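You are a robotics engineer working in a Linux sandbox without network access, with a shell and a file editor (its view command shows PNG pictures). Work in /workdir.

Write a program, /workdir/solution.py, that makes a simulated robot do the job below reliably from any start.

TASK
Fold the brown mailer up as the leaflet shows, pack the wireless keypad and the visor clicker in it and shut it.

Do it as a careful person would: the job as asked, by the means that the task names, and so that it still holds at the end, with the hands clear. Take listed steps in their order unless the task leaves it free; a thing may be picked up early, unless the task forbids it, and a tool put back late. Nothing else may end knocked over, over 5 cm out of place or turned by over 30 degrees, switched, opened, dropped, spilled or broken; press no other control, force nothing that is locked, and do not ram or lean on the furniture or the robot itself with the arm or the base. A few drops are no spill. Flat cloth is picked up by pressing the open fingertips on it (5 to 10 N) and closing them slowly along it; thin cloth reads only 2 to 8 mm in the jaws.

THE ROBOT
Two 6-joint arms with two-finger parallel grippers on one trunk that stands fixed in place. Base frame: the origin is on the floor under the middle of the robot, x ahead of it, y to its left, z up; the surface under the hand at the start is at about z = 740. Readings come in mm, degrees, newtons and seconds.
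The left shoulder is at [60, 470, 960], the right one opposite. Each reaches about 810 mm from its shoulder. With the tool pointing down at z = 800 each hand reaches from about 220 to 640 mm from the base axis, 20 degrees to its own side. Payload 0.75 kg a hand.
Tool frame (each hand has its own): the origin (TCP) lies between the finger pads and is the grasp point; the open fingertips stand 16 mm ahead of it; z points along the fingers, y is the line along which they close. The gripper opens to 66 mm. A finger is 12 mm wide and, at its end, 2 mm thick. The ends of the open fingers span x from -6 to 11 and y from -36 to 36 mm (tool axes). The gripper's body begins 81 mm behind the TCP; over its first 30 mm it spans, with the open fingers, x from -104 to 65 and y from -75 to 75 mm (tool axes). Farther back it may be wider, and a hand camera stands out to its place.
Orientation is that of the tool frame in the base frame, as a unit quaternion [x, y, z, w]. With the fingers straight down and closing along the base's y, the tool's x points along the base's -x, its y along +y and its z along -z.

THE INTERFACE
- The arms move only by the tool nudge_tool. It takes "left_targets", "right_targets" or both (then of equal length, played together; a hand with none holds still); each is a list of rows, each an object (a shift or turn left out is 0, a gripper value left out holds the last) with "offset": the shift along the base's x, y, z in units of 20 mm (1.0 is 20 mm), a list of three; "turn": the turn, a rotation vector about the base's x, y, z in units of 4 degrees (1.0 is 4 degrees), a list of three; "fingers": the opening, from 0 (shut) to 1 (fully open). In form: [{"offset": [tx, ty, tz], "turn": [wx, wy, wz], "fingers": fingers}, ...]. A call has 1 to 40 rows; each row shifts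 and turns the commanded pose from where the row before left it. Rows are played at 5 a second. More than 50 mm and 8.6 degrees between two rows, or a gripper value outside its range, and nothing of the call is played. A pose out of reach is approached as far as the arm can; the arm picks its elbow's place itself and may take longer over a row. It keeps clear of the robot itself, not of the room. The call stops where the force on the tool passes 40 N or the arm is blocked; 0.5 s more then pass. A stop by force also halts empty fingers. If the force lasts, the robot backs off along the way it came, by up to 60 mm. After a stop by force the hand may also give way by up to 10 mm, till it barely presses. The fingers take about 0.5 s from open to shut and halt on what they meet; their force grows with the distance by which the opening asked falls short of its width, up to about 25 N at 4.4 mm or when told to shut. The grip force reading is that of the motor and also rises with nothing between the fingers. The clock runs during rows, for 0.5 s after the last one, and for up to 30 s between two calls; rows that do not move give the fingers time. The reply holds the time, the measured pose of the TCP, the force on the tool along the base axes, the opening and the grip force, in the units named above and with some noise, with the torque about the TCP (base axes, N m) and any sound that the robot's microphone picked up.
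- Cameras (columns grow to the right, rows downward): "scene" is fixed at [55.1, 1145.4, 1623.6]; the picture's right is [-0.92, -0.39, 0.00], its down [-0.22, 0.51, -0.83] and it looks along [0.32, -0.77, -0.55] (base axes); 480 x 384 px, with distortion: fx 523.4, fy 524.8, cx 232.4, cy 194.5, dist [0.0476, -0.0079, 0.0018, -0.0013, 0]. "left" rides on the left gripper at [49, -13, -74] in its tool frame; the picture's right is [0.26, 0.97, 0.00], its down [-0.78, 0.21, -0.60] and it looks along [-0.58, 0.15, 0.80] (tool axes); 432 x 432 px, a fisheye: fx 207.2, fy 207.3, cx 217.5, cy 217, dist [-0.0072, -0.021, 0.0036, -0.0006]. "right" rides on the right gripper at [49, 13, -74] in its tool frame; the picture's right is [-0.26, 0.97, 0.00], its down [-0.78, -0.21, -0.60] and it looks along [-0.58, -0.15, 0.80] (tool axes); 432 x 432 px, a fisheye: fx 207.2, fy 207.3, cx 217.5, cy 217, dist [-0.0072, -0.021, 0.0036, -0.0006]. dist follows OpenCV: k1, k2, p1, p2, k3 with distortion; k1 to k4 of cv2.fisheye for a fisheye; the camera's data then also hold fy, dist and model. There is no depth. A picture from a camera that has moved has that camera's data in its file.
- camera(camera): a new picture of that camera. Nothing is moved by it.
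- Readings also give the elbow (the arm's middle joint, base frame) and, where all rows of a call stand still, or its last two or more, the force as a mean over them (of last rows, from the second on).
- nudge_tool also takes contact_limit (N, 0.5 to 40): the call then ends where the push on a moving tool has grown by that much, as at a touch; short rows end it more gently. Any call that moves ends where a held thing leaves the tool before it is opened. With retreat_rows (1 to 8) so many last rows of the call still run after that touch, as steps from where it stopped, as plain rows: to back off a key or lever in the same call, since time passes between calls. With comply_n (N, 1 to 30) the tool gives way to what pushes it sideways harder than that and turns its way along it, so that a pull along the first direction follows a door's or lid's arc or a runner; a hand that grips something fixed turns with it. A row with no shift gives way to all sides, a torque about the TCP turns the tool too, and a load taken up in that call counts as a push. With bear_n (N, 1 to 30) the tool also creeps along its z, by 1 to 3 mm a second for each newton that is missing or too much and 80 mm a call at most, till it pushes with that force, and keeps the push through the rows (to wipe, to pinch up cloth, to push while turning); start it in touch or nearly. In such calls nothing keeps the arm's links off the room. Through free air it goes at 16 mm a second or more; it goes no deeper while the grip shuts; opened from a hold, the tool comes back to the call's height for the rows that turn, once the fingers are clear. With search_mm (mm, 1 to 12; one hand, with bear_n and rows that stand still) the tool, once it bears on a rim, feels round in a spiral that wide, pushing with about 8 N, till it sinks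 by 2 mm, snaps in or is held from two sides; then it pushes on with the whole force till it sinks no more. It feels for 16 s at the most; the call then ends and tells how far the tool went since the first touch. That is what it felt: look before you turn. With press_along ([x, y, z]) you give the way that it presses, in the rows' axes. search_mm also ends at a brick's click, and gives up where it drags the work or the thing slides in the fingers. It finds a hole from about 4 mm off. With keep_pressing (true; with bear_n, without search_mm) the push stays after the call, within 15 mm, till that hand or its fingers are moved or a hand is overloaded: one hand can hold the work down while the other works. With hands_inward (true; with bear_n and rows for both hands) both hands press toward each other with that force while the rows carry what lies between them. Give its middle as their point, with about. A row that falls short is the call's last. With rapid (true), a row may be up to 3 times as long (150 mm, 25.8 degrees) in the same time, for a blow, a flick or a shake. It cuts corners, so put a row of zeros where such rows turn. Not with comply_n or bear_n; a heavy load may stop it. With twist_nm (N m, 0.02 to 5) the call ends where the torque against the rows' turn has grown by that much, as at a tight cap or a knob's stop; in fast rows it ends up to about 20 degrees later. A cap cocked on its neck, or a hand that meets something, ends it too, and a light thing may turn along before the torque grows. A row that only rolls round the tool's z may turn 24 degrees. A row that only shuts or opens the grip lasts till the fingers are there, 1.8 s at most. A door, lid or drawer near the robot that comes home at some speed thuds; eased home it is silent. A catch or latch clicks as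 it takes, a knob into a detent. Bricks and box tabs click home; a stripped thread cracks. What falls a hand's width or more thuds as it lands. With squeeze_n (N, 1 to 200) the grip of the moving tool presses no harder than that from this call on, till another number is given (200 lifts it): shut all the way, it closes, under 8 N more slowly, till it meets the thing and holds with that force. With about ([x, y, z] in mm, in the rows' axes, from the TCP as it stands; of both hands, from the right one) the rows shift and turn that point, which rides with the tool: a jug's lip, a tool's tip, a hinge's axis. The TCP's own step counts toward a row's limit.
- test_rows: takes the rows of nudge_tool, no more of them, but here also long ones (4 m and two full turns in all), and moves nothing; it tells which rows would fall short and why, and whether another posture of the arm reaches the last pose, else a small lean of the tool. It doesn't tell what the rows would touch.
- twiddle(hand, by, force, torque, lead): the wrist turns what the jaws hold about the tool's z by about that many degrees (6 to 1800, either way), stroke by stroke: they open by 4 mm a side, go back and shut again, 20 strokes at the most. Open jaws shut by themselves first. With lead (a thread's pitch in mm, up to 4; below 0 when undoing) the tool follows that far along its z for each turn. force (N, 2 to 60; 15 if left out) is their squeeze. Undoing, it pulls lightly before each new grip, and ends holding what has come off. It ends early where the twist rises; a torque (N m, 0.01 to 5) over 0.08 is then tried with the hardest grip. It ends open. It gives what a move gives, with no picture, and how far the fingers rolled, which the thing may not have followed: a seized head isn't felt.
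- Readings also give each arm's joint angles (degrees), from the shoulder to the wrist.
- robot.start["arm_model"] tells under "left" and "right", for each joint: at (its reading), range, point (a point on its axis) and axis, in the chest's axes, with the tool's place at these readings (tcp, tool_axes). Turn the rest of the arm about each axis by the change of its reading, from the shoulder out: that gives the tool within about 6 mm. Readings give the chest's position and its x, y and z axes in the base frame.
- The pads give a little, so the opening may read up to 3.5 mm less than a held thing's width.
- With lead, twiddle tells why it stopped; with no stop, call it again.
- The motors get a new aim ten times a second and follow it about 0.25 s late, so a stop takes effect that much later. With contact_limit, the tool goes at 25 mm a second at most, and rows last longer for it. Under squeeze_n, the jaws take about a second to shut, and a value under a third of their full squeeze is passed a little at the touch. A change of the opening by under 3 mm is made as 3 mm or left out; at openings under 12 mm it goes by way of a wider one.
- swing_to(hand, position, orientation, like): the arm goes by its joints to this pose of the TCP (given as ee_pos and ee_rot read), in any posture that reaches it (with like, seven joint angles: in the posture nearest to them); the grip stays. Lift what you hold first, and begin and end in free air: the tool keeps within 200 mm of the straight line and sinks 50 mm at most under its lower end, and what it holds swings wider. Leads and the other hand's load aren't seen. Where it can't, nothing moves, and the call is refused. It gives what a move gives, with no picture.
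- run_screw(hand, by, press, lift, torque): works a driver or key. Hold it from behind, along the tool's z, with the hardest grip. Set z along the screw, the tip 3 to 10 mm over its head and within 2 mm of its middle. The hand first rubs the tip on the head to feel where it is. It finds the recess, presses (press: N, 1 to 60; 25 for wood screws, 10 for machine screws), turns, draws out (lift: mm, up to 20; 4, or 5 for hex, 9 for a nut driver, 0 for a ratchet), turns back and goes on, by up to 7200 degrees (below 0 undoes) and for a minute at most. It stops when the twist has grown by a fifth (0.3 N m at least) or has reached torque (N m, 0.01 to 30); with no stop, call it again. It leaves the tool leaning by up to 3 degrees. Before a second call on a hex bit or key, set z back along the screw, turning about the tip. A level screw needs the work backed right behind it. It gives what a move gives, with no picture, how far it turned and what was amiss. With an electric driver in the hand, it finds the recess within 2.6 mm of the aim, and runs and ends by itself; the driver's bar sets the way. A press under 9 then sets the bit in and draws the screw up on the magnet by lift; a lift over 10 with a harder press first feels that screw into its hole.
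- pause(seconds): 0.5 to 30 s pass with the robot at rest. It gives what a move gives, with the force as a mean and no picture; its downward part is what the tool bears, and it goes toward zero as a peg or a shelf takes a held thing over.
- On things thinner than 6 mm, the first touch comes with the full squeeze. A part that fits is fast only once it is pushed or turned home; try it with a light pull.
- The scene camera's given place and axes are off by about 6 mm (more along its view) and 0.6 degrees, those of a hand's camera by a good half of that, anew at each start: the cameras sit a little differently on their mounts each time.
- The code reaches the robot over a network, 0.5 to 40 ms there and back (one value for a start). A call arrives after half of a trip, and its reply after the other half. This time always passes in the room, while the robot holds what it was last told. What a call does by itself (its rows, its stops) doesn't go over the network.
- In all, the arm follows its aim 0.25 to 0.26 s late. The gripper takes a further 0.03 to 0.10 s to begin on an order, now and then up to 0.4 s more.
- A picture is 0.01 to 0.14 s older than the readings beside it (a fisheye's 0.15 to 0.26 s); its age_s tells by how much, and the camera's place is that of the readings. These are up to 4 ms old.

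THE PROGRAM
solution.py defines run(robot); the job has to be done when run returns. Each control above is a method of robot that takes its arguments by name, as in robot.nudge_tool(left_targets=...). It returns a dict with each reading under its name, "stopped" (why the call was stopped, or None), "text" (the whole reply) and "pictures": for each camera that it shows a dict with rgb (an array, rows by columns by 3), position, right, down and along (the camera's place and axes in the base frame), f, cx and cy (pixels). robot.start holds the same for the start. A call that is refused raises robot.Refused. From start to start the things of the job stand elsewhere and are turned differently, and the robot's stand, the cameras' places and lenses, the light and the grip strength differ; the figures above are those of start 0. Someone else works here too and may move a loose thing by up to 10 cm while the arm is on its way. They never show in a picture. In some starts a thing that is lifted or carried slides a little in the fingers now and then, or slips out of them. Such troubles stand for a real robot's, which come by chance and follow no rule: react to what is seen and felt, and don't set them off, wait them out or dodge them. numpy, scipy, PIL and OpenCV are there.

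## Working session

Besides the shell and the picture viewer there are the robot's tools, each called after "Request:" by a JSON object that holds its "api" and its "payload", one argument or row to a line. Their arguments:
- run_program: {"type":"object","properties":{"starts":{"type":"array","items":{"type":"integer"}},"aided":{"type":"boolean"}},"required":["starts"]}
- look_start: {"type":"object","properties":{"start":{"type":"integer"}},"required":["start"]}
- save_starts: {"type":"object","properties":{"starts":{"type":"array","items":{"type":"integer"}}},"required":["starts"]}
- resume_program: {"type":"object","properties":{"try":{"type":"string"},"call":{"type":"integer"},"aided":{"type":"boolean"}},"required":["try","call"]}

Start 0 reads:
time: 0.0
left_ee_pos: [311.7, 168.8, 1051.7]
left_ee_rot: [0.001, 1.0, 0.004, -0.003]
left_ft_force: [0.4, -0.6, 0.0]
left_moment: [-0.02, 0.0, -0.03]
left_grip_width: 66.0
left_finger_force: 0.1
left_joint angles: [50.1, 6.8, 0.0, 83.1, 0.0, 90.8, 50.0]
left_elbow: [120.9, 397.1, 1250.8]
right_ee_pos: [326.6, -137.4, 990.0]
right_ee_rot: [-0.001, 1.0, -0.006, -0.003]
right_ft_force: [0.6, 0.0, 0.3]
right_moment: [0.01, 0.01, 0.05]
right_grip_width: 66.0
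right_finger_force: 0.1
right_joint angles: [51.4, 14.4, 0.0, 84.4, -0.2, 81.9, 51.3]
right_elbow: [143.0, -365.9, 1235.9]
chest position: [0.1, -0.2, 959.9]
chest axes: [[1.0, 0.0, 0.0], [0.0, 1.0, 0.0], [0.0, 0.0, 1.0]]
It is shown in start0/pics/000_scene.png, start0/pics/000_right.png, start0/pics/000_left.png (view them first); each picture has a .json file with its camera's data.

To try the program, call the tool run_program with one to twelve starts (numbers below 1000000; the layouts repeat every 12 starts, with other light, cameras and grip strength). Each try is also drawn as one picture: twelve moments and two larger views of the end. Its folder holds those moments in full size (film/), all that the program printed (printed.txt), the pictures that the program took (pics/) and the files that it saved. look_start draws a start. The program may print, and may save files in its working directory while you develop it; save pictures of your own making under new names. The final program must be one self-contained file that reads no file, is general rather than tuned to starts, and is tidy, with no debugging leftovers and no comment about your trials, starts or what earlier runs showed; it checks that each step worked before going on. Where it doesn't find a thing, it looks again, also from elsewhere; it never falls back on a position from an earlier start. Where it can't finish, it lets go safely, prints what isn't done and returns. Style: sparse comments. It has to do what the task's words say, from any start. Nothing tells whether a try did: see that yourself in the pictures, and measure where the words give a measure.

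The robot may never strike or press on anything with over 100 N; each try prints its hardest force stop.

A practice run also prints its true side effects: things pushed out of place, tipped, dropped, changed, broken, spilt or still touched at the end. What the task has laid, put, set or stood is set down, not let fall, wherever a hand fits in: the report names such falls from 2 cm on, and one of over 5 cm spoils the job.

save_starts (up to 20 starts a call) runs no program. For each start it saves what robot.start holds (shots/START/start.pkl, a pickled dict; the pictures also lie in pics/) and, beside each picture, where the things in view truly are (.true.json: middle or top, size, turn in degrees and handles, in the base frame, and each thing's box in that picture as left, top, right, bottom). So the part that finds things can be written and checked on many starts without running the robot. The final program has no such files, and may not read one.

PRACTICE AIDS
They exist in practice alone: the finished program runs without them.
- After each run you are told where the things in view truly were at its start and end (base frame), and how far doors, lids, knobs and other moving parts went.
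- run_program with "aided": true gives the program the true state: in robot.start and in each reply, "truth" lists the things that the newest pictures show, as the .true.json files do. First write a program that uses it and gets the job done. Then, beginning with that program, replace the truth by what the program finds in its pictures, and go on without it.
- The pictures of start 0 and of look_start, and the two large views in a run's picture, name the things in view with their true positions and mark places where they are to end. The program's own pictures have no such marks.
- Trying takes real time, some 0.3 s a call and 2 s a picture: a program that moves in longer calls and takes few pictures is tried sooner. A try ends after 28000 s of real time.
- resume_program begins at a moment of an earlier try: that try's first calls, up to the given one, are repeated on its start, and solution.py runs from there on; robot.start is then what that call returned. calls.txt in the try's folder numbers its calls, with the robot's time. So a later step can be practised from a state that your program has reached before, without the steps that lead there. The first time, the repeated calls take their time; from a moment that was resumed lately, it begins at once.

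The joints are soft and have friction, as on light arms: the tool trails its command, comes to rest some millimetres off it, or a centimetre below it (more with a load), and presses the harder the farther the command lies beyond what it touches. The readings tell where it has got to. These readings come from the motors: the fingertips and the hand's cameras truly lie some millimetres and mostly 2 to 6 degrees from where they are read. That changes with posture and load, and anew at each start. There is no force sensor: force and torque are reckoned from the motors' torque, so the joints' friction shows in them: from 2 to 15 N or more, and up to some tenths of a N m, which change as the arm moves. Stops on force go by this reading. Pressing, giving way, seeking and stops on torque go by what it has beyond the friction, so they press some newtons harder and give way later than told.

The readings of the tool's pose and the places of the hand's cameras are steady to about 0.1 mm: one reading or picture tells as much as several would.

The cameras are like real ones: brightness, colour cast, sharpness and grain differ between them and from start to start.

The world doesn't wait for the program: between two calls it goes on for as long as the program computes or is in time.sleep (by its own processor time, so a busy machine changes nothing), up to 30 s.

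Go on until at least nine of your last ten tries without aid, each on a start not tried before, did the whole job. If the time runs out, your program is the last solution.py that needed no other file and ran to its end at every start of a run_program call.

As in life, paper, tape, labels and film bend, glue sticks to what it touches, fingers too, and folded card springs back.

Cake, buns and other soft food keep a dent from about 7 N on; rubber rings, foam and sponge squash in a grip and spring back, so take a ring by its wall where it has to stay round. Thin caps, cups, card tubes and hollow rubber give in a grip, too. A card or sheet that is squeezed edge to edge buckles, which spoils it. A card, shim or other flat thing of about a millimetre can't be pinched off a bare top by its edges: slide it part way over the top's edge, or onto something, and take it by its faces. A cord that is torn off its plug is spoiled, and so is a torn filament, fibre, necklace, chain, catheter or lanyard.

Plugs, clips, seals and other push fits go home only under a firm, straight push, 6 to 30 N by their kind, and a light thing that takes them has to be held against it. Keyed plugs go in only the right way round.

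```bash
cd /workdir; ls -laR . | head -50; cat start0/pics/*.json; nproc; free -g; python3 -c "import cv2, numpy, scipy; print(cv2.__version__, numpy.__version__, scipy.__version__)"; pip list 2>/dev/null
```

```text
.:
total 16
drwxr-xr-x  4 agent agent 4096 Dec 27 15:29 .
drwxr-xr-x 22 root  root  4096 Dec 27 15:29 ..
drwxr-xr-x  2 agent agent 4096 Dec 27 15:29 pics
drwxr-xr-x  3 agent agent 4096 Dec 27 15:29 start0

./pics:
total 8
drwxr-xr-x 2 agent agent 4096 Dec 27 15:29 .
drwxr-xr-x 4 agent agent 4096 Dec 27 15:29 ..

./start0:
total 12
drwxr-xr-x 3 agent agent 4096 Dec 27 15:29 .
drwxr-xr-x 4 agent agent 4096 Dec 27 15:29 ..
drwxr-xr-x 2 agent agent 4096 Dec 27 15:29 pics

./start0/pics:
total 864
drwxr-xr-x 2 agent agent   4096 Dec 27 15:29 .
drwxr-xr-x 3 agent agent   4096 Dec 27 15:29 ..
-rw-r--r-- 1 agent agent    273 Jan  1  1970 000_left.json
-rw-r--r-- 1 agent agent 272957 Jan  1  1970 000_left.png
-rw-r--r-- 1 agent agent    276 Jan  1  1970 000_right.json
-rw-r--r-- 1 agent agent 290609 Jan  1  1970 000_right.png
-rw-r--r-- 1 agent agent    276 Jan  1  1970 000_scene.json
-rw-r--r-- 1 agent agent 297289 Jan  1  1970 000_scene.png
{"position": [263.8, 155.0, 1125.4], "right": [-0.2563, 0.9665, 0.0088], "down": [0.7802, 0.2015, 0.5923], "along": [0.5707, 0.1586, -0.8057], "f": 207.2, "cx": 217.5, "cy": 217.0, "fy": 207.3, "dist": [-0.0072, -0.021, 0.0036, -0.0006], "model": "fisheye", "age_s": 0.223}{"position": [279.1, -123.6, 1064.1], "right": [0.2518, 0.9677, -0.0151], "down": [0.7798, -0.1935, 0.5953], "along": [0.5732, -0.1616, -0.8033], "f": 207.2, "cx": 217.5, "cy": 217.0, "fy": 207.3, "dist": [-0.0072, -0.021, 0.0036, -0.0006], "model": "fisheye", "age_s": 0.201}{"position": [55.1, 1145.4, 1623.6], "right": [-0.9215, -0.3885, 0.0], "down": [-0.2155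, 0.5111, -0.8321], "along": [0.3233, -0.7667, -0.5547], "f": 523.4, "cx": 232.4, "cy": 194.5, "fy": 524.8, "dist": [0.0476, -0.0079, 0.0018, -0.0013, 0], "model": "radial", "age_s": 0.097}2
               total        used        free      shared  buff/cache   available
Mem:               3           0           3           0           0           3
Swap:              0           0           0
4.12.0 2.3.5 1.16.1
```

View /workdir/start0/pics/000_scene.png

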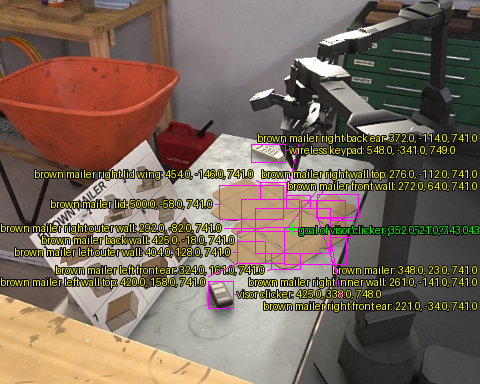

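View /workdir/start0/pics/000_right.png

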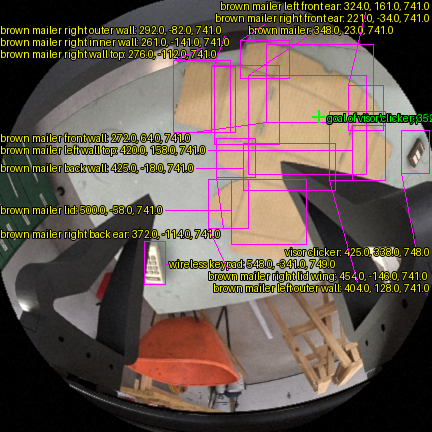

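View /workdir/start0/pics/000_left.png

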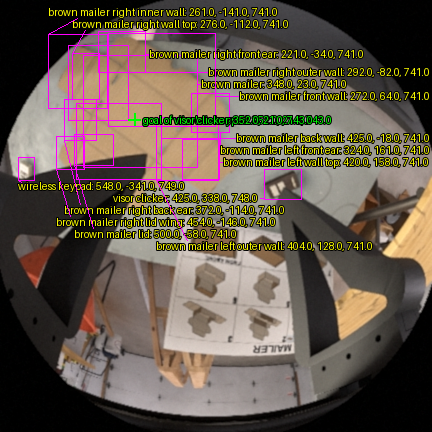

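Request:
{"api": "save_starts", "payload": {
  "starts": [0,1,2,3,4,5,6,7,8,9,10,11]
}}

```text
shots/0: start.pkl, pics/000_scene.true.json, pics/000_right.true.json, pics/000_left.true.json
shots/1: start.pkl, pics/000_scene.true.json, pics/000_right.true.json, pics/000_left.true.json
shots/2: start.pkl, pics/000_scene.true.json, pics/000_right.true.json, pics/000_left.true.json
shots/3: start.pkl, pics/000_scene.true.json, pics/000_right.true.json, pics/000_left.true.json
shots/4: start.pkl, pics/000_scene.true.json, pics/000_right.true.json, pics/000_left.true.json
shots/5: start.pkl, pics/000_scene.true.json, pics/000_right.true.json, pics/000_left.true.json
shots/6: start.pkl, pics/000_scene.true.json, pics/000_right.true.json, pics/000_left.true.json
shots/7: start.pkl, pics/000_scene.true.json, pics/000_right.true.json, pics/000_left.true.json
shots/8: start.pkl, pics/000_scene.true.json, pics/000_right.true.json, pics/000_left.true.json
shots/9: start.pkl, pics/000_scene.true.json, pics/000_right.true.json, pics/000_left.true.json
shots/10: start.pkl, pics/000_scene.true.json, pics/000_right.true.json, pics/000_left.true.json
shots/11: start.pkl, pics/000_scene.true.json, pics/000_right.true.json, pics/000_left.true.json
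```

```bash
cd /workdir; ls -R shots/0; cat shots/0/pics/000_scene.true.json; echo; python3 -c "
import pickle
d=pickle.load(open('shots/0/start.pkl','rb'))
for k,v in d.items():
    if k=='pictures':
        for c,p in v.items(): print(c,{a:(b if a!='rgb' else b.shape) for a,b in p.items()})
    else: print(k,v)
"
```

```text
shots/0:
pics
start.pkl

shots/0/pics:
000_left.json
000_left.png
000_left.true.json
000_right.json
000_right.png
000_right.true.json
000_scene.json
000_scene.png
000_scene.true.json
{"time_s": 0.0, "things": [{"name": "brown mailer", "centre": [348.0, 23.0, 741.0], "size": [176.0, 113.0, 3.0], "yaw": -118.0, "tilt": 0, "foot_top_z": [740.0, 743.0], "box": [255, 208, 330, 253]}, {"name": "wireless keypad", "centre": [548.0, -341.0, 749.0], "size": [46.0, 114.0, 18.0], "yaw": 74.0, "tilt": 0, "foot_top_z": [740.0, 758.0], "box": [251, 144, 285, 162]}, {"name": "brown mailer inside", "top": [352.0, 21.0, 743.0], "size": [132.0, 86.0], "yaw": -118.0}, {"name": "visor clicker", "centre": [425.0, 338.0, 748.0], "size": [40.0, 72.0, 17.0], "yaw": -137.0, "tilt": 0, "foot_top_z": [740.0, 757.0], "box": [208, 281, 233, 308]}, {"name": "brown mailer right wall top", "centre": [276.0, -112.0, 741.0], "moves": "turns", "axis": [-0.88, 0.47, 0.0], "pivot": [278.0, -109.0, 741.0], "now": 0.0, "shut_open": [90.0, 0.0], "box": [316, 200, 345, 218]}, {"name": "brown mailer right back ear", "centre": [372.0, -114.0, 741.0], "handles": [[359.0, -129.0, 741.0]], "moves": "turns", "axis": [-0.88, 0.47, 0.0], "pivot": [386.0, -93.0, 741.0], "now": 0.0, "shut_open": [90.0, 0.0], "box": [286, 195, 310, 208]}, {"name": "brown mailer right inner wall", "centre": [261.0, -141.0, 741.0], "handles": [[250.0, -161.0, 741.0]], "moves": "turns", "axis": [-0.88, 0.47, 0.0], "pivot":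 [275.0, -115.0, 741.0], "now": 0.0, "shut_open": [90.0, 0.0], "box": [317, 194, 358, 217]}, {"name": "brown mailer right outer wall", "centre": [292.0, -82.0, 741.0], "moves": "turns", "axis": [-0.88, 0.47, 0.0], "pivot": [307.0, -55.0, 741.0], "now": -0.0, "shut_open": [90.0, 0.0], "box": [301, 200, 345, 227]}, {"name": "brown mailer right lid wing", "centre": [454.0, -146.0, 741.0], "handles": [[454.0, -170.0, 741.0]], "moves": "turns", "axis": [-0.88, 0.47, 0.0], "pivot": [463.0, -125.0, 741.0], "now": 0.0, "shut_open": [90.0, 0.0], "box": [260, 182, 286, 199]}, {"name": "brown mailer right front ear", "centre": [221.0, -34.0, 741.0], "handles": [[215.0, -53.0, 741.0]], "moves": "turns", "axis": [-0.88, 0.47, 0.0], "pivot": [231.0, -11.0, 741.0], "now": -0.0, "shut_open": [90.0, 0.0], "box": [330, 220, 353, 237]}, {"name": "brown mailer back wall", "centre": [425.0, -18.0, 741.0], "moves": "turns", "axis": [-0.47, -0.88, 0.0], "pivot": [398.0, -3.0, 741.0], "now": -0.0, "shut_open": [90.0, 0.0], "box": [241, 199, 299, 231]}, {"name": "brown mailer left front ear", "centre": [324.0, 161.0, 741.0], "handles": [[337.0, 176.0, 741.0]], "moves": "turns", "axis": [0.88, -0.47, 0.0], "pivot": [310.0, 139.0, 741.0], "now": -0.0, "shut_open": [90.0, 0.0], "box": [271, 253, 300, 269]}, {"name": "brown mailer lid", "centre": [500.0, -58.0, 741.0], "moves": "turns", "axis": [-0.47, -0.88, 0.0], "pivot": [452.0, -32.0, 741.0], "now": -0.0, "shut_open": [90.0, 0.0], "box": [219, 185, 283, 219]}, {"name": "brown mailer front wall", "centre": [272.0, 64.0, 741.0], "moves": "turns", "axis": [0.47, 0.88, 0.0], "pivot": [298.0, 50.0, 741.0], "now": 0.0, "shut_open": [90.0, 0.0], "box": [284, 227, 346, 264]}, {"name": "brown mailer left outer wall", "centre": [404.0, 128.0, 741.0], "moves":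 "turns", "axis": [0.88, -0.47, 0.0], "pivot": [389.0, 101.0, 741.0], "now": -0.0, "shut_open": [90.0, 0.0], "box": [237, 231, 284, 263]}, {"name": "brown mailer left wall top", "centre": [420.0, 158.0, 741.0], "moves": "turns", "axis": [0.88, -0.47, 0.0], "pivot": [418.0, 155.0, 741.0], "now": 0.0, "shut_open": [90.0, 0.0], "box": [237, 241, 265, 263]}]}
stopped None
text time: 0.0
left_ee_pos: [311.7, 168.8, 1051.7]
left_ee_rot: [0.001, 1.0, 0.004, -0.003]
left_ft_force: [0.4, -0.6, 0.0]
left_moment: [-0.02, 0.0, -0.03]
left_grip_width: 66.0
left_finger_force: 0.1
left_joint angles: [50.1, 6.8, 0.0, 83.1, 0.0, 90.8, 50.0]
left_elbow: [120.9, 397.1, 1250.8]
right_ee_pos: [326.6, -137.4, 990.0]
right_ee_rot: [-0.001, 1.0, -0.006, -0.003]
right_ft_force: [0.6, 0.0, 0.3]
right_moment: [0.01, 0.01, 0.05]
right_grip_width: 66.0
right_finger_force: 0.1
right_joint angles: [51.4, 14.4, 0.0, 84.4, -0.2, 81.9, 51.3]
right_elbow: [143.0, -365.9, 1235.9]
chest position: [0.1, -0.2, 959.9]
chest axes: [[1.0, 0.0, 0.0], [0.0, 1.0, 0.0], [0.0, 0.0, 1.0]]
time 0.0
left_ee_pos [311.7, 168.8, 1051.7]
left_ee_rot [0.001, 1.0, 0.004, -0.003]
left_ft_force [0.4, -0.6, 0.0]
left_moment [-0.02, 0.0, -0.03]
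left_grip_width 66.0
left_finger_force 0.1
left_joint angles [50.1, 6.8, 0.0, 83.1, 0.0, 90.8, 50.0]
left_elbow [120.9, 397.1, 1250.8]
right_ee_pos [326.6, -137.4, 990.0]
right_ee_rot [-0.001, 1.0, -0.006, -0.003]
right_ft_force [0.6, 0.0, 0.3]
right_moment [0.01, 0.01, 0.05]
right_grip_width 66.0
right_finger_force 0.1
right_joint angles [51.4, 14.4, 0.0, 84.4, -0.2, 81.9, 51.3]
right_elbow [143.0, -365.9, 1235.9]
chest position [0.1, -0.2, 959.9]
chest axes [[1.0, 0.0, 0.0], [0.0, 1.0, 0.0], [0.0, 0.0, 1.0]]
scene {'position': array([  55.1, 1145.4, 1623.6]), 'right': array([-0.9215, -0.3885,  0.    ]), 'down': array([-0.2155,  0.5111, -0.8321]), 'along': array([ 0.3233, -0.7667, -0.5547]), 'f': 523.4, 'cx': 232.4, 'cy': 194.5, 'fy': 524.8, 'dist': array([ 0.0476, -0.0079,  0.0018, -0.0013,  0.    ]), 'model': 'radial', 'age_s': 0.097, 'rgb': (384, 480, 3)}
right {'position': array([ 279.1, -123.6, 1064.1]), 'right': array([ 0.2518,  0.9677, -0.0151]), 'down': array([ 0.7798, -0.1935,  0.5953]), 'along': array([ 0.5732, -0.1616, -0.8033]), 'f': 207.2, 'cx': 217.5, 'cy': 217.0, 'fy': 207.3, 'dist': array([-0.0072, -0.021 ,  0.0036, -0.0006]), 'model': 'fisheye', 'age_s': 0.201, 'rgb': (432, 432, 3)}
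left {'position': array([ 263.8,  155. , 1125.4]), 'right': array([-0.2563,  0.9665,  0.0088]), 'down': array([0.7802, 0.2015, 0.5923]), 'along': array([ 0.5707,  0.1586, -0.8057]), 'f': 207.2, 'cx': 217.5, 'cy': 217.0, 'fy': 207.3, 'dist': array([-0.0072, -0.021 ,  0.0036, -0.0006]), 'model': 'fisheye', 'age_s': 0.223, 'rgb': (432, 432, 3)}
arm_model {'left': {'at': [50.13, 6.82, 0.0, 83.06, 0.01, 90.8, 49.98], 'range': [[-175.0, 175.0], [-104.0, 70.0], [0.0, 0.0], [2.0, 178.0], [-175.0, 175.0], [-105.0, 126.0], [-175.0, 175.0]], 'point': [[60.0, 470.0, -48.0], [60.0, 470.0, 0.0], [60.0, 470.0, 0.0], [120.8, 397.3, 290.8], [249.0, 243.8, 291.2], [313.1, 167.0, 291.4], [312.3, 167.9, 186.7]], 'axis': [[0.0, 0.0, -1.0], [0.7675, 0.641, 0.0], [0.0, 0.0, 0.0], [0.7675, 0.641, 0.0], [-0.641, 0.7675, -0.002], [0.7675, 0.641, -0.0002], [0.0078, -0.009, 0.9999]], 'slides': [False, False, False, False, False, False, False], 'tcp': [311.6, 168.8, 91.7], 'tool_axes': [[-1.0, 0.0018, 0.007], [0.0019, 1.0, 0.009], [-0.007, 0.009, -0.9999]]}, 'right': {'at': [51.39, 14.44, 0.0, 84.41, -0.19, 81.93, 51.26], 'range': [[-175.0, 175.0], [-104.0, 70.0], [0.0, 0.0], [2.0, 178.0], [-175.0, 175.0], [-105.0, 126.0], [-175.0, 175.0]], 'point': [[60.0, -470.0, -48.1], [60.0, -470.0, 0.0], [60.0, -470.0, 0.0], [142.7, -366.5, 275.7], [266.0, -212.1, 244.9], [327.6, -134.8, 229.6], [327.0, -136.2, 124.8]], 'axis': [[0.0, 0.0, 1.0], [-0.7814, 0.624, 0.0], [0.0, 0.0, 0.0], [-0.7814, 0.624, 0.0], [0.6166, 0.7722, -0.1537], [-0.7817, 0.6236, -0.0032], [-0.0059, -0.0126, -0.9999]], 'slides': [False, False, False, False, False, False, False], 'tcp': [326.5, -137.4, 29.8], 'tool_axes': [[-1.0, -0.0019, 0.0052], [-0.002, 0.9999, -0.0126], [-0.0051, -0.0126, -0.9999]]}}
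```

```bash
cd /workdir; mkdir -p v; python3 -c "
from PIL import Image
W=Image.new('RGB',(480*4,384*3))
for i in range(12):
    W.paste(Image.open(f'shots/{i}/pics/000_scene.png'),(480*(i%4),384*(i//4)))
W.save('v/all_scene.png')
im=Image.open('shots/0/pics/000_scene.png').resize((1440,1152),Image.LANCZOS);im.save('v/s0.png')
"
```

```text
(no output)
```

View /workdir/v/all_scene.png

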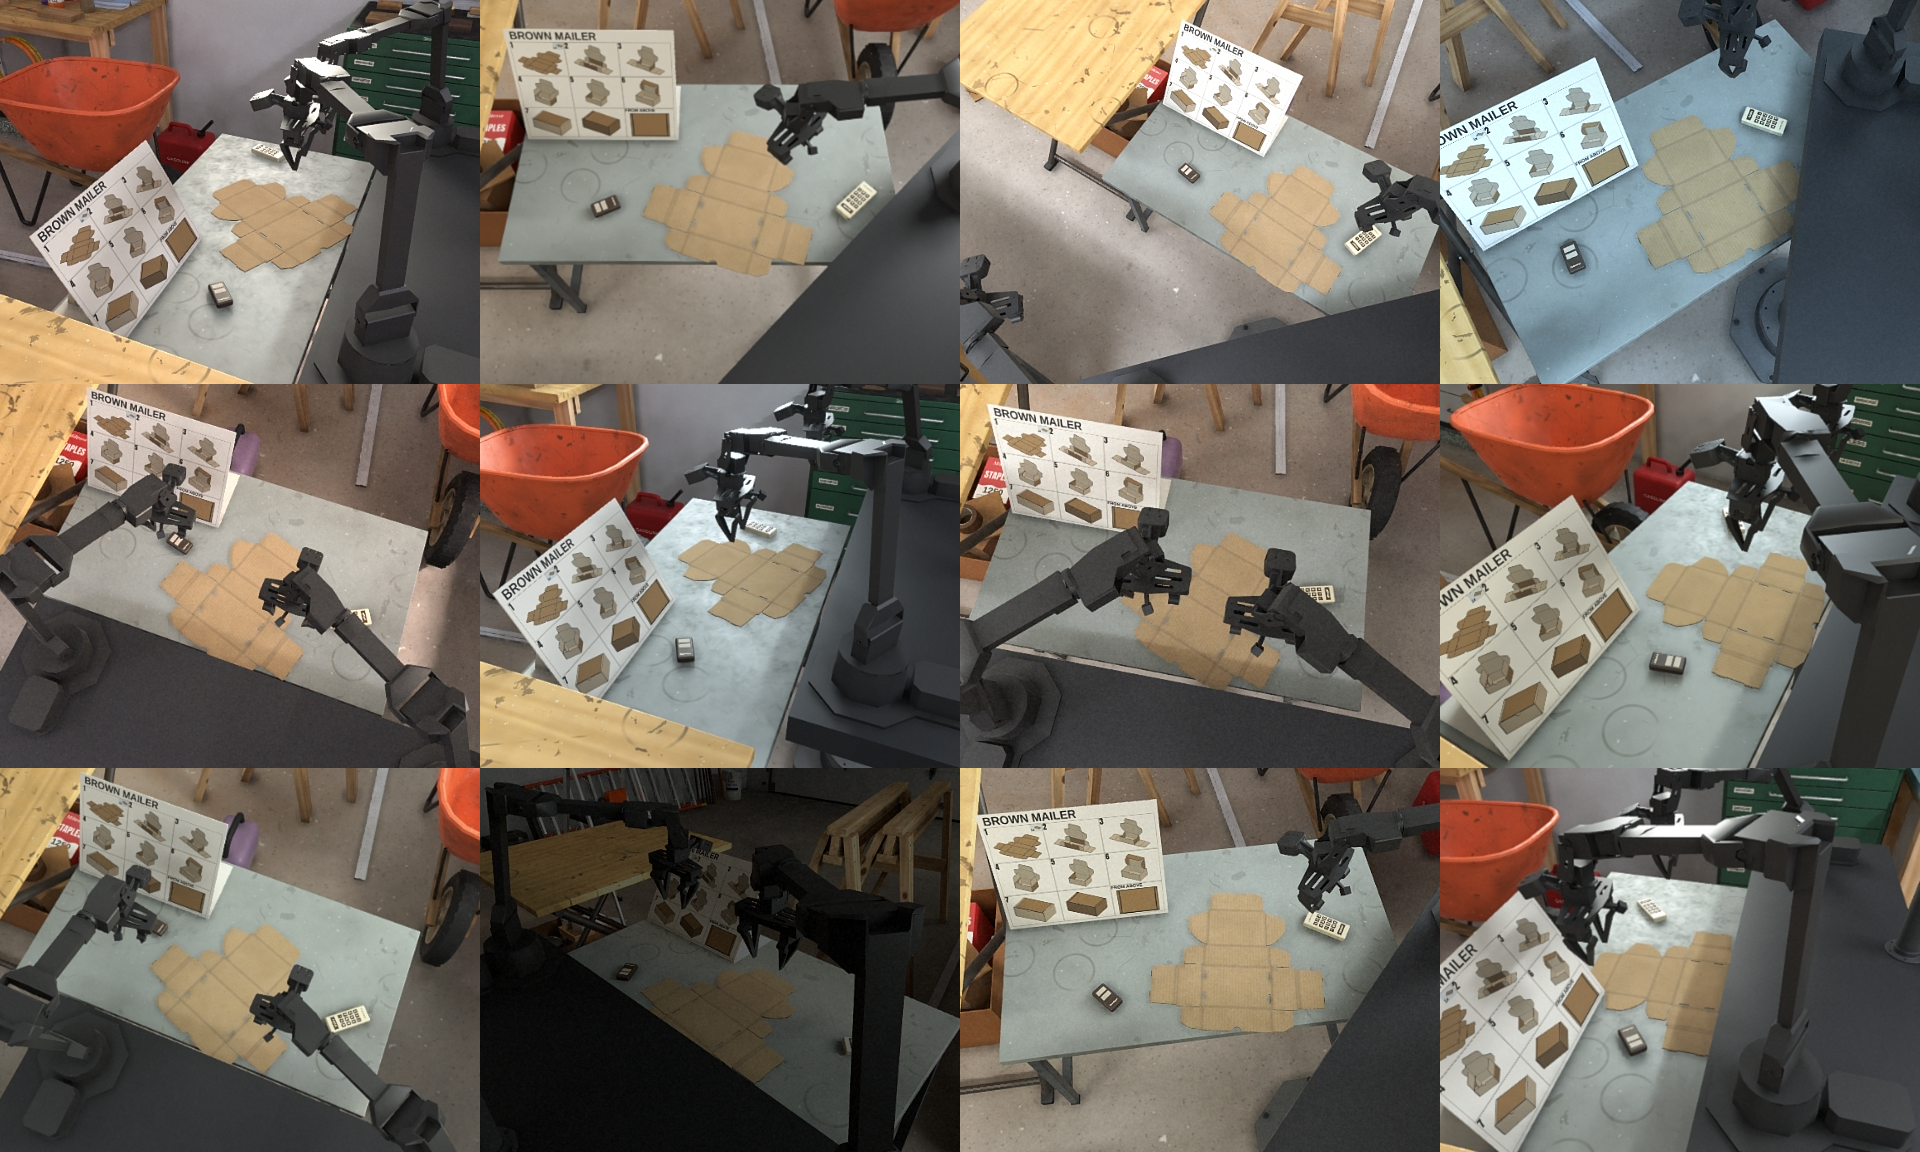

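View /workdir/v/s0.png

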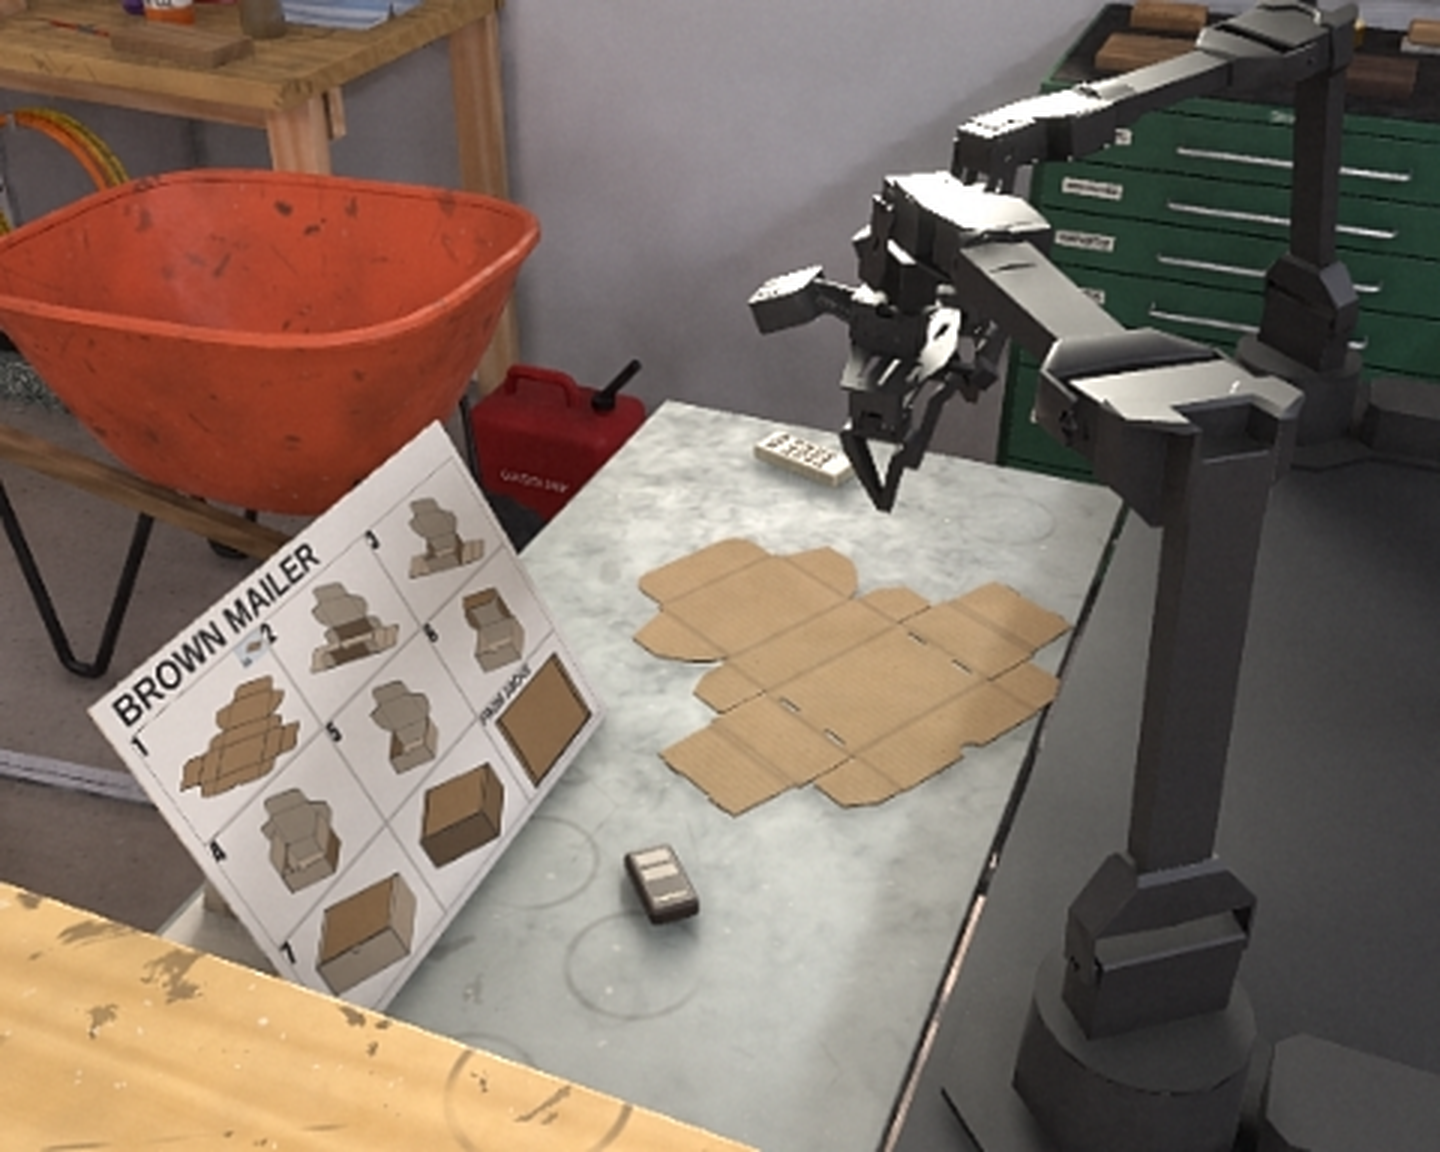

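```bash
cd /workdir; cat > tools_truth.py <<'E'
import json,numpy as np
def load(i):
    T={}
    for c in ['scene','left','right']:
        for t in json.load(open(f'shots/{i}/pics/000_{c}.true.json'))['things']:
            T.setdefault(t['name'],t)
    return T
if __name__=='__main__':
  for i in range(12):
    T=load(i)
    print('=====',i)
    for n,t in T.items():
        if 'moves' not in t: print(n,{k:v for k,v in t.items() if k not in('name','box')})
    m=T['brown mailer'];c=np.array(m['centre']);a=np.radians(m['yaw'])
    R=np.array([[np.cos(a),-np.sin(a),0],[np.sin(a),np.cos(a),0],[0,0,1]])
    if i in (0,1,2,3,10):
      for n,t in sorted(T.items()):
        if 'moves' in t:
            f=lambda p:np.round(R.T@(np.array(p)-c),0)
            print(f'{n:35s}',f(t['centre']),'piv',f(t['pivot']),'ax',np.round(R.T@t['axis'],1),[f(h) for h in t.get('handles',[])],t['now'],t['shut_open'])
E
python3 tools_truth.py
```

```text
===== 0
brown mailer {'centre': [348.0, 23.0, 741.0], 'size': [176.0, 113.0, 3.0], 'yaw': -118.0, 'tilt': 0, 'foot_top_z': [740.0, 743.0]}
wireless keypad {'centre': [548.0, -341.0, 749.0], 'size': [46.0, 114.0, 18.0], 'yaw': 74.0, 'tilt': 0, 'foot_top_z': [740.0, 758.0]}
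brown mailer inside {'top': [352.0, 21.0, 743.0], 'size': [132.0, 86.0], 'yaw': -118.0}
visor clicker {'centre': [425.0, 338.0, 748.0], 'size': [40.0, 72.0, 17.0], 'yaw': -137.0, 'tilt': 0, 'foot_top_z': [740.0, 757.0]}
brown mailer back wall              [ 0. 87.  0.] piv [-1. 56.  0.] ax [ 1. -0.  0.] [] -0.0 [90.0, 0.0]
brown mailer front wall             [ -1. -86.   0.] piv [ -0. -57.   0.] ax [-1.  0.  0.] [] 0.0 [90.0, 0.0]
brown mailer left front ear         [-111.  -86.    0.] piv [-85. -88.   0.] ax [0. 1. 0.] [array([-130.,  -82.,    0.])] -0.0 [90.0, 0.0]
brown mailer left outer wall        [-119.    0.    0.] piv [-88.  -0.   0.] ax [0. 1. 0.] [] -0.0 [90.0, 0.0]
brown mailer left wall top          [-153.    0.    0.] piv [-149.   -0.    0.] ax [0. 1. 0.] [] 0.0 [90.0, 0.0]
brown mailer lid                    [  0. 172.   0.] piv [ -0. 118.   0.] ax [ 1. -0.  0.] [] -0.0 [90.0, 0.0]
brown mailer right back ear         [110.  86.   0.] piv [85. 88.  0.] ax [-0. -1.  0.] [array([129.,  81.,   0.])] 0.0 [90.0, 0.0]
brown mailer right front ear        [110. -85.   0.] piv [ 85. -87.   0.] ax [-0. -1.  0.] [array([130., -82.,   0.])] -0.0 [90.0, 0.0]
brown mailer right inner wall       [186.   0.   0.] piv [156.   0.   0.] ax [-0. -1.  0.] [array([208.,  -0.,   0.])] 0.0 [90.0, 0.0]
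brown mailer right lid wing         [ 99. 173.   0.] piv [ 77. 171.   0.] ax [-0. -1.  0.] [array([121., 184.,   0.])] 0.0 [90.0, 0.0]
brown mailer right outer wall       [119.  -0.   0.] piv [88.  0.  0.] ax [-0. -1.  0.] [] -0.0 [90.0, 0.0]
brown mailer right wall top         [153.  -0.   0.] piv [149.   0.   0.] ax [-0. -1.  0.] [] 0.0 [90.0, 0.0]
===== 1
brown mailer {'centre': [441.0, 10.0, 741.0], 'size': [176.0, 113.0, 3.0], 'yaw': -153.0, 'tilt': 0, 'foot_top_z': [740.0, 743.0]}
wireless keypad {'centre': [246.0, -273.0, 749.0], 'size': [46.0, 114.0, 18.0], 'yaw': 178.0, 'tilt': 0, 'foot_top_z': [740.0, 758.0]}
brown mailer inside {'top': [443.0, 6.0, 743.0], 'size': [132.0, 86.0], 'yaw': -153.0}
visor clicker {'centre': [696.0, 204.0, 748.0], 'size': [40.0, 72.0, 17.0], 'yaw': -20.0, 'tilt': 0, 'foot_top_z': [740.0, 757.0]}
brown mailer back wall              [-0. 88.  0.] piv [-0. 56.  0.] ax [1. 0. 0.] [] -0.0 [90.0, 0.0]
brown mailer front wall             [ -0. -86.   0.] piv [  0. -56.   0.] ax [-1. -0.  0.] [] 0.0 [90.0, 0.0]
brown mailer left back ear          [-110.   85.    0.] piv [-86.  87.   0.] ax [-0.  1.  0.] [array([-130.,   81.,    0.])] 0.0 [90.0, 0.0]
brown mailer left lid wing          [-101.  172.    0.] piv [-78. 171.   0.] ax [-0.  1.  0.] [array([-122.,  184.,    0.])] 0.0 [90.0, 0.0]
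brown mailer lid                    [ -1. 172.   0.] piv [ -0. 118.   0.] ax [1. 0. 0.] [] -0.0 [90.0, 0.0]
brown mailer right back ear         [109.  87.   0.] piv [84. 88.  0.] ax [ 0. -1.  0.] [array([129.,  83.,   0.])] 0.0 [90.0, 0.0]
brown mailer right front ear        [110. -85.   0.] piv [ 85. -87.   0.] ax [ 0. -1.  0.] [array([130., -81.,   0.])] -0.0 [90.0, 0.0]
brown mailer right inner wall       [186.   1.   0.] piv [157.   1.   0.] ax [ 0. -1.  0.] [array([208.,   2.,   0.])] 0.0 [90.0, 0.0]
brown mailer right lid wing         [ 99. 174.   0.] piv [ 76. 171.   0.] ax [ 0. -1.  0.] [array([120., 186.,   0.])] 0.0 [90.0, 0.0]
brown mailer right outer wall       [119.   1.   0.] piv [88.  1.  0.] ax [ 0. -1.  0.] [] -0.0 [90.0, 0.0]
brown mailer right wall top         [153.   1.   0.] piv [148.   1.   0.] ax [ 0. -1.  0.] [] 0.0 [90.0, 0.0]
brown mailer tuck flap              [ -2. 254.   0.] piv [ -1. 227.   0.] ax [1. 0. 0.] [array([ -1., 273.,   0.])] -0.0 [90.0, 0.0]
===== 2
brown mailer {'centre': [429.0, -14.0, 741.0], 'size': [176.0, 113.0, 3.0], 'yaw': -140.0, 'tilt': 0, 'foot_top_z': [740.0, 743.0]}
wireless keypad {'centre': [366.0, -286.0, 749.0], 'size': [46.0, 114.0, 18.0], 'yaw': -157.0, 'tilt': 0, 'foot_top_z': [740.0, 758.0]}
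brown mailer inside {'top': [431.0, -17.0, 743.0], 'size': [132.0, 86.0], 'yaw': -140.0}
visor clicker {'centre': [714.0, 194.0, 748.0], 'size': [40.0, 72.0, 17.0], 'yaw': -56.0, 'tilt': 0, 'foot_top_z': [740.0, 757.0]}
brown mailer back wall              [ 0. 87.  0.] piv [ 0. 56.  0.] ax [ 1. -0.  0.] [] -0.0 [90.0, 0.0]
brown mailer front wall             [ -0. -87.   0.] piv [ -0. -56.   0.] ax [-1.  0.  0.] [] 0.0 [90.0, 0.0]
brown mailer left back ear          [-110.   86.    0.] piv [-84.  88.   0.] ax [0. 1. 0.] [array([-129.,   82.,    0.])] 0.0 [90.0, 0.0]
brown mailer left lid wing          [-99. 173.   0.] piv [-76. 171.   0.] ax [0. 1. 0.] [array([-120.,  185.,    0.])] 0.0 [90.0, 0.0]
brown mailer lid                    [  1. 172.   0.] piv [  0. 117.   0.] ax [ 1. -0.  0.] [] -0.0 [90.0, 0.0]
brown mailer right back ear         [110.  85.   0.] piv [85. 88.  0.] ax [-0. -1.  0.] [array([130.,  82.,   0.])] 0.0 [90.0, 0.0]
brown mailer right front ear        [110. -86.   0.] piv [ 85. -88.   0.] ax [-0. -1.  0.] [array([129., -82.,   0.])] -0.0 [90.0, 0.0]
brown mailer right inner wall       [186.  -1.   0.] piv [156.  -1.   0.] ax [-0. -1.  0.] [array([208.,  -1.,   0.])] 0.0 [90.0, 0.0]
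brown mailer right lid wing         [101. 173.   0.] piv [ 77. 170.   0.] ax [-0. -1.  0.] [array([122., 184.,   0.])] 0.0 [90.0, 0.0]
brown mailer right outer wall       [119.  -1.   0.] piv [89. -0.  0.] ax [-0. -1.  0.] [] -0.0 [90.0, 0.0]
brown mailer right wall top         [153.  -1.   0.] piv [150.  -0.   0.] ax [-0. -1.  0.] [] 0.0 [90.0, 0.0]
brown mailer tuck flap              [  0. 254.   0.] piv [  1. 226.   0.] ax [ 1. -0.  0.] [array([  1., 273.,   0.])] -0.0 [90.0, 0.0]
===== 3
brown mailer {'centre': [339.0, -68.0, 741.0], 'size': [176.0, 113.0, 3.0], 'yaw': -140.0, 'tilt': 0, 'foot_top_z': [740.0, 743.0]}
wireless keypad {'centre': [284.0, -339.0, 749.0], 'size': [46.0, 114.0, 18.0], 'yaw': 80.0, 'tilt': 0, 'foot_top_z': [740.0, 758.0]}
brown mailer inside {'top': [341.0, -71.0, 743.0], 'size': [132.0, 86.0], 'yaw': -140.0}
visor clicker {'centre': [663.0, 124.0, 748.0], 'size': [40.0, 72.0, 17.0], 'yaw': -143.0, 'tilt': 0, 'foot_top_z': [740.0, 757.0]}
brown mailer back wall              [ 0. 87.  0.] piv [ 1. 57.  0.] ax [ 1. -0.  0.] [] -0.0 [90.0, 0.0]
brown mailer left back ear          [-110.   86.    0.] piv [-84.  88.   0.] ax [0. 1. 0.] [array([-129.,   82.,    0.])] 0.0 [90.0, 0.0]
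brown mailer left lid wing          [-99. 173.   0.] piv [-77. 171.   0.] ax [0. 1. 0.] [array([-120.,  185.,    0.])] 0.0 [90.0, 0.0]
brown mailer left outer wall        [-119.    0.    0.] piv [-87.   0.   0.] ax [0. 1. 0.] [] -0.0 [90.0, 0.0]
brown mailer lid                    [ -0. 172.   0.] piv [  0. 117.   0.] ax [ 1. -0.  0.] [] -0.0 [90.0, 0.0]
brown mailer right back ear         [110.  86.   0.] piv [85. 88.  0.] ax [-0. -1.  0.] [array([130.,  82.,   0.])] 0.0 [90.0, 0.0]
brown mailer right front ear        [110. -86.   0.] piv [ 86. -88.   0.] ax [-0. -1.  0.] [array([130., -82.,   0.])] -0.0 [90.0, 0.0]
brown mailer right inner wall       [187.   0.   0.] piv [157.   0.   0.] ax [-0. -1.  0.] [array([209.,  -0.,   0.])] 0.0 [90.0, 0.0]
brown mailer right lid wing         [100. 173.   0.] piv [ 77. 171.   0.] ax [-0. -1.  0.] [array([121., 184.,   0.])] 0.0 [90.0, 0.0]
brown mailer right outer wall       [119.   0.   0.] piv [89. -0.  0.] ax [-0. -1.  0.] [] -0.0 [90.0, 0.0]
brown mailer right wall top         [153.   1.   0.] piv [150.  -0.   0.] ax [-0. -1.  0.] [] 0.0 [90.0, 0.0]
brown mailer tuck flap              [  0. 254.   0.] piv [  0. 227.   0.] ax [ 1. -0.  0.] [array([  1., 273.,   0.])] -0.0 [90.0, 0.0]
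===== 4
brown mailer {'centre': [313.0, 128.0, 741.0], 'size': [176.0, 113.0, 3.0], 'yaw': -108.0, 'tilt': 0, 'foot_top_z': [740.0, 743.0]}
wireless keypad {'centre': [417.0, -181.0, 749.0], 'size': [46.0, 114.0, 18.0], 'yaw': 27.0, 'tilt': 0, 'foot_top_z': [740.0, 758.0]}
brown mailer inside {'top': [316.0, 127.0, 743.0], 'size': [132.0, 86.0], 'yaw': -108.0}
visor clicker {'centre': [473.0, 342.0, 748.0], 'size': [40.0, 72.0, 17.0], 'yaw': -16.0, 'tilt': 0, 'foot_top_z': [740.0, 757.0]}
===== 5
brown mailer {'centre': [357.0, 73.0, 741.0], 'size': [176.0, 113.0, 3.0], 'yaw': -106.0, 'tilt': 0, 'foot_top_z': [740.0, 743.0]}
wireless keypad {'centre': [471.0, -181.0, 749.0], 'size': [46.0, 114.0, 18.0], 'yaw': -104.0, 'tilt': 0, 'foot_top_z': [740.0, 758.0]}
brown mailer inside {'top': [360.0, 72.0, 743.0], 'size': [132.0, 86.0], 'yaw': -106.0}
visor clicker {'centre': [456.0, 426.0, 748.0], 'size': [40.0, 72.0, 17.0], 'yaw': -152.0, 'tilt': 0, 'foot_top_z': [740.0, 757.0]}
===== 6
brown mailer {'centre': [331.0, 96.0, 741.0], 'size': [176.0, 113.0, 3.0], 'yaw': -111.0, 'tilt': 0, 'foot_top_z': [740.0, 743.0]}
wireless keypad {'centre': [470.0, -185.0, 749.0], 'size': [46.0, 114.0, 18.0], 'yaw': 13.0, 'tilt': 0, 'foot_top_z': [740.0, 758.0]}
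brown mailer inside {'top': [334.0, 94.0, 743.0], 'size': [132.0, 86.0], 'yaw': -111.0}
visor clicker {'centre': [436.0, 369.0, 748.0], 'size': [40.0, 72.0, 17.0], 'yaw': 82.0, 'tilt': 0, 'foot_top_z': [740.0, 757.0]}
===== 7
brown mailer {'centre': [315.0, 5.0, 741.0], 'size': [176.0, 113.0, 3.0], 'yaw': -84.0, 'tilt': 0, 'foot_top_z': [740.0, 743.0]}
wireless keypad {'centre': [530.0, -281.0, 749.0], 'size': [46.0, 114.0, 18.0], 'yaw': -144.0, 'tilt': 0, 'foot_top_z': [740.0, 758.0]}
brown mailer inside {'top': [319.0, 5.0, 743.0], 'size': [132.0, 86.0], 'yaw': -84.0}
visor clicker {'centre': [429.0, 254.0, 748.0], 'size': [40.0, 72.0, 17.0], 'yaw': 108.0, 'tilt': 0, 'foot_top_z': [740.0, 757.0]}
===== 8
brown mailer {'centre': [326.0, 230.0, 741.0], 'size': [176.0, 113.0, 3.0], 'yaw': -111.0, 'tilt': 0, 'foot_top_z': [740.0, 743.0]}
wireless keypad {'centre': [424.0, -112.0, 749.0], 'size': [46.0, 114.0, 18.0], 'yaw': -139.0, 'tilt': 0, 'foot_top_z': [740.0, 758.0]}
brown mailer inside {'top': [330.0, 228.0, 743.0], 'size': [132.0, 86.0], 'yaw': -111.0}
visor clicker {'centre': [478.0, 489.0, 748.0], 'size': [40.0, 72.0, 17.0], 'yaw': -10.0, 'tilt': 0, 'foot_top_z': [740.0, 757.0]}
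===== 9
brown mailer {'centre': [309.0, 34.0, 741.0], 'size': [176.0, 113.0, 3.0], 'yaw': -94.0, 'tilt': 0, 'foot_top_z': [740.0, 743.0]}
wireless keypad {'centre': [499.0, -308.0, 749.0], 'size': [46.0, 114.0, 18.0], 'yaw': -143.0, 'tilt': 0, 'foot_top_z': [740.0, 758.0]}
brown mailer inside {'top': [313.0, 33.0, 743.0], 'size': [132.0, 86.0], 'yaw': -94.0}
visor clicker {'centre': [303.0, 350.0, 748.0], 'size': [40.0, 72.0, 17.0], 'yaw': 119.0, 'tilt': 0, 'foot_top_z': [740.0, 757.0]}
===== 10
brown mailer {'centre': [442.0, -8.0, 741.0], 'size': [176.0, 113.0, 3.0], 'yaw': -145.0, 'tilt': 0, 'foot_top_z': [740.0, 743.0]}
wireless keypad {'centre': [355.0, -295.0, 749.0], 'size': [46.0, 114.0, 18.0], 'yaw': -79.0, 'tilt': 0, 'foot_top_z': [740.0, 758.0]}
brown mailer inside {'top': [444.0, -11.0, 743.0], 'size': [132.0, 86.0], 'yaw': -145.0}
visor clicker {'centre': [677.0, 215.0, 748.0], 'size': [40.0, 72.0, 17.0], 'yaw': -93.0, 'tilt': 0, 'foot_top_z': [740.0, 757.0]}
brown mailer back wall              [-0. 87.  0.] piv [-1. 57.  0.] ax [1. 0. 0.] [] -0.0 [90.0, 0.0]
brown mailer front wall             [  0. -87.   0.] piv [  1. -57.   0.] ax [-1. -0.  0.] [] 0.0 [90.0, 0.0]
brown mailer left back ear          [-110.   85.    0.] piv [-86.  87.   0.] ax [-0.  1.  0.] [array([-130.,   80.,    0.])] 0.0 [90.0, 0.0]
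brown mailer left lid wing          [-101.  172.    0.] piv [-79. 170.   0.] ax [-0.  1.  0.] [array([-122.,  183.,    0.])] 0.0 [90.0, 0.0]
brown mailer lid                    [ -2. 172.   0.] piv [ -1. 117.   0.] ax [1. 0. 0.] [] -0.0 [90.0, 0.0]
brown mailer right back ear         [109.  86.   0.] piv [84. 88.  0.] ax [ 0. -1.  0.] [array([128.,  82.,   0.])] 0.0 [90.0, 0.0]
brown mailer right front ear        [110. -85.   0.] piv [ 85. -88.   0.] ax [ 0. -1.  0.] [array([130., -81.,   0.])] -0.0 [90.0, 0.0]
brown mailer right inner wall       [186.   1.   0.] piv [156.   1.   0.] ax [ 0. -1.  0.] [array([208.,   1.,   0.])] 0.0 [90.0, 0.0]
brown mailer right lid wing         [ 98. 173.   0.] piv [ 75. 171.   0.] ax [ 0. -1.  0.] [array([120., 185.,   0.])] 0.0 [90.0, 0.0]
brown mailer right outer wall       [119.   1.   0.] piv [88.  0.  0.] ax [ 0. -1.  0.] [] -0.0 [90.0, 0.0]
brown mailer right wall top         [153.   0.   0.] piv [149.   0.   0.] ax [ 0. -1.  0.] [] 0.0 [90.0, 0.0]
brown mailer tuck flap              [ -2. 254.   0.] piv [ -2. 227.   0.] ax [1. 0. 0.] [array([ -2., 272.,   0.])] -0.0 [90.0, 0.0]
===== 11
brown mailer {'centre': [240.0, 119.0, 741.0], 'size': [176.0, 113.0, 3.0], 'yaw': -88.0, 'tilt': 0, 'foot_top_z': [740.0, 743.0]}
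wireless keypad {'centre': [450.0, -162.0, 749.0], 'size': [46.0, 114.0, 18.0], 'yaw': 43.0, 'tilt': 0, 'foot_top_z': [740.0, 758.0]}
brown mailer inside {'top': [244.0, 120.0, 743.0], 'size': [132.0, 86.0], 'yaw': -88.0}
visor clicker {'centre': [347.0, 335.0, 748.0], 'size': [40.0, 72.0, 17.0], 'yaw': 41.0, 'tilt': 0, 'foot_top_z': [740.0, 757.0]}
mailer leaflet {'centre': [554.0, 415.0, 873.0], 'size': [420.0, 193.0, 265.0], 'yaw': -90.0, 'tilt': 0, 'foot_top_z': [740.0, 1005.0]}
```

```bash
cd /workdir; python3 -c "
from PIL import Image
W=Image.new('RGB',(432*6,432*4))
for i in range(12):
    W.paste(Image.open(f'shots/{i}/pics/000_left.png'),(432*(2*(i%3)+1),432*(i//3)))
    W.paste(Image.open(f'shots/{i}/pics/000_right.png'),(432*(2*(i%3)),432*(i//3)))
W.save('v/all_hand.png')
im=Image.open('shots/10/pics/000_scene.png').crop((0,20,220,170)).resize((1760,1200),Image.LANCZOS);im.save('v/leaf10.png')
"
```

```text
(no output)
```

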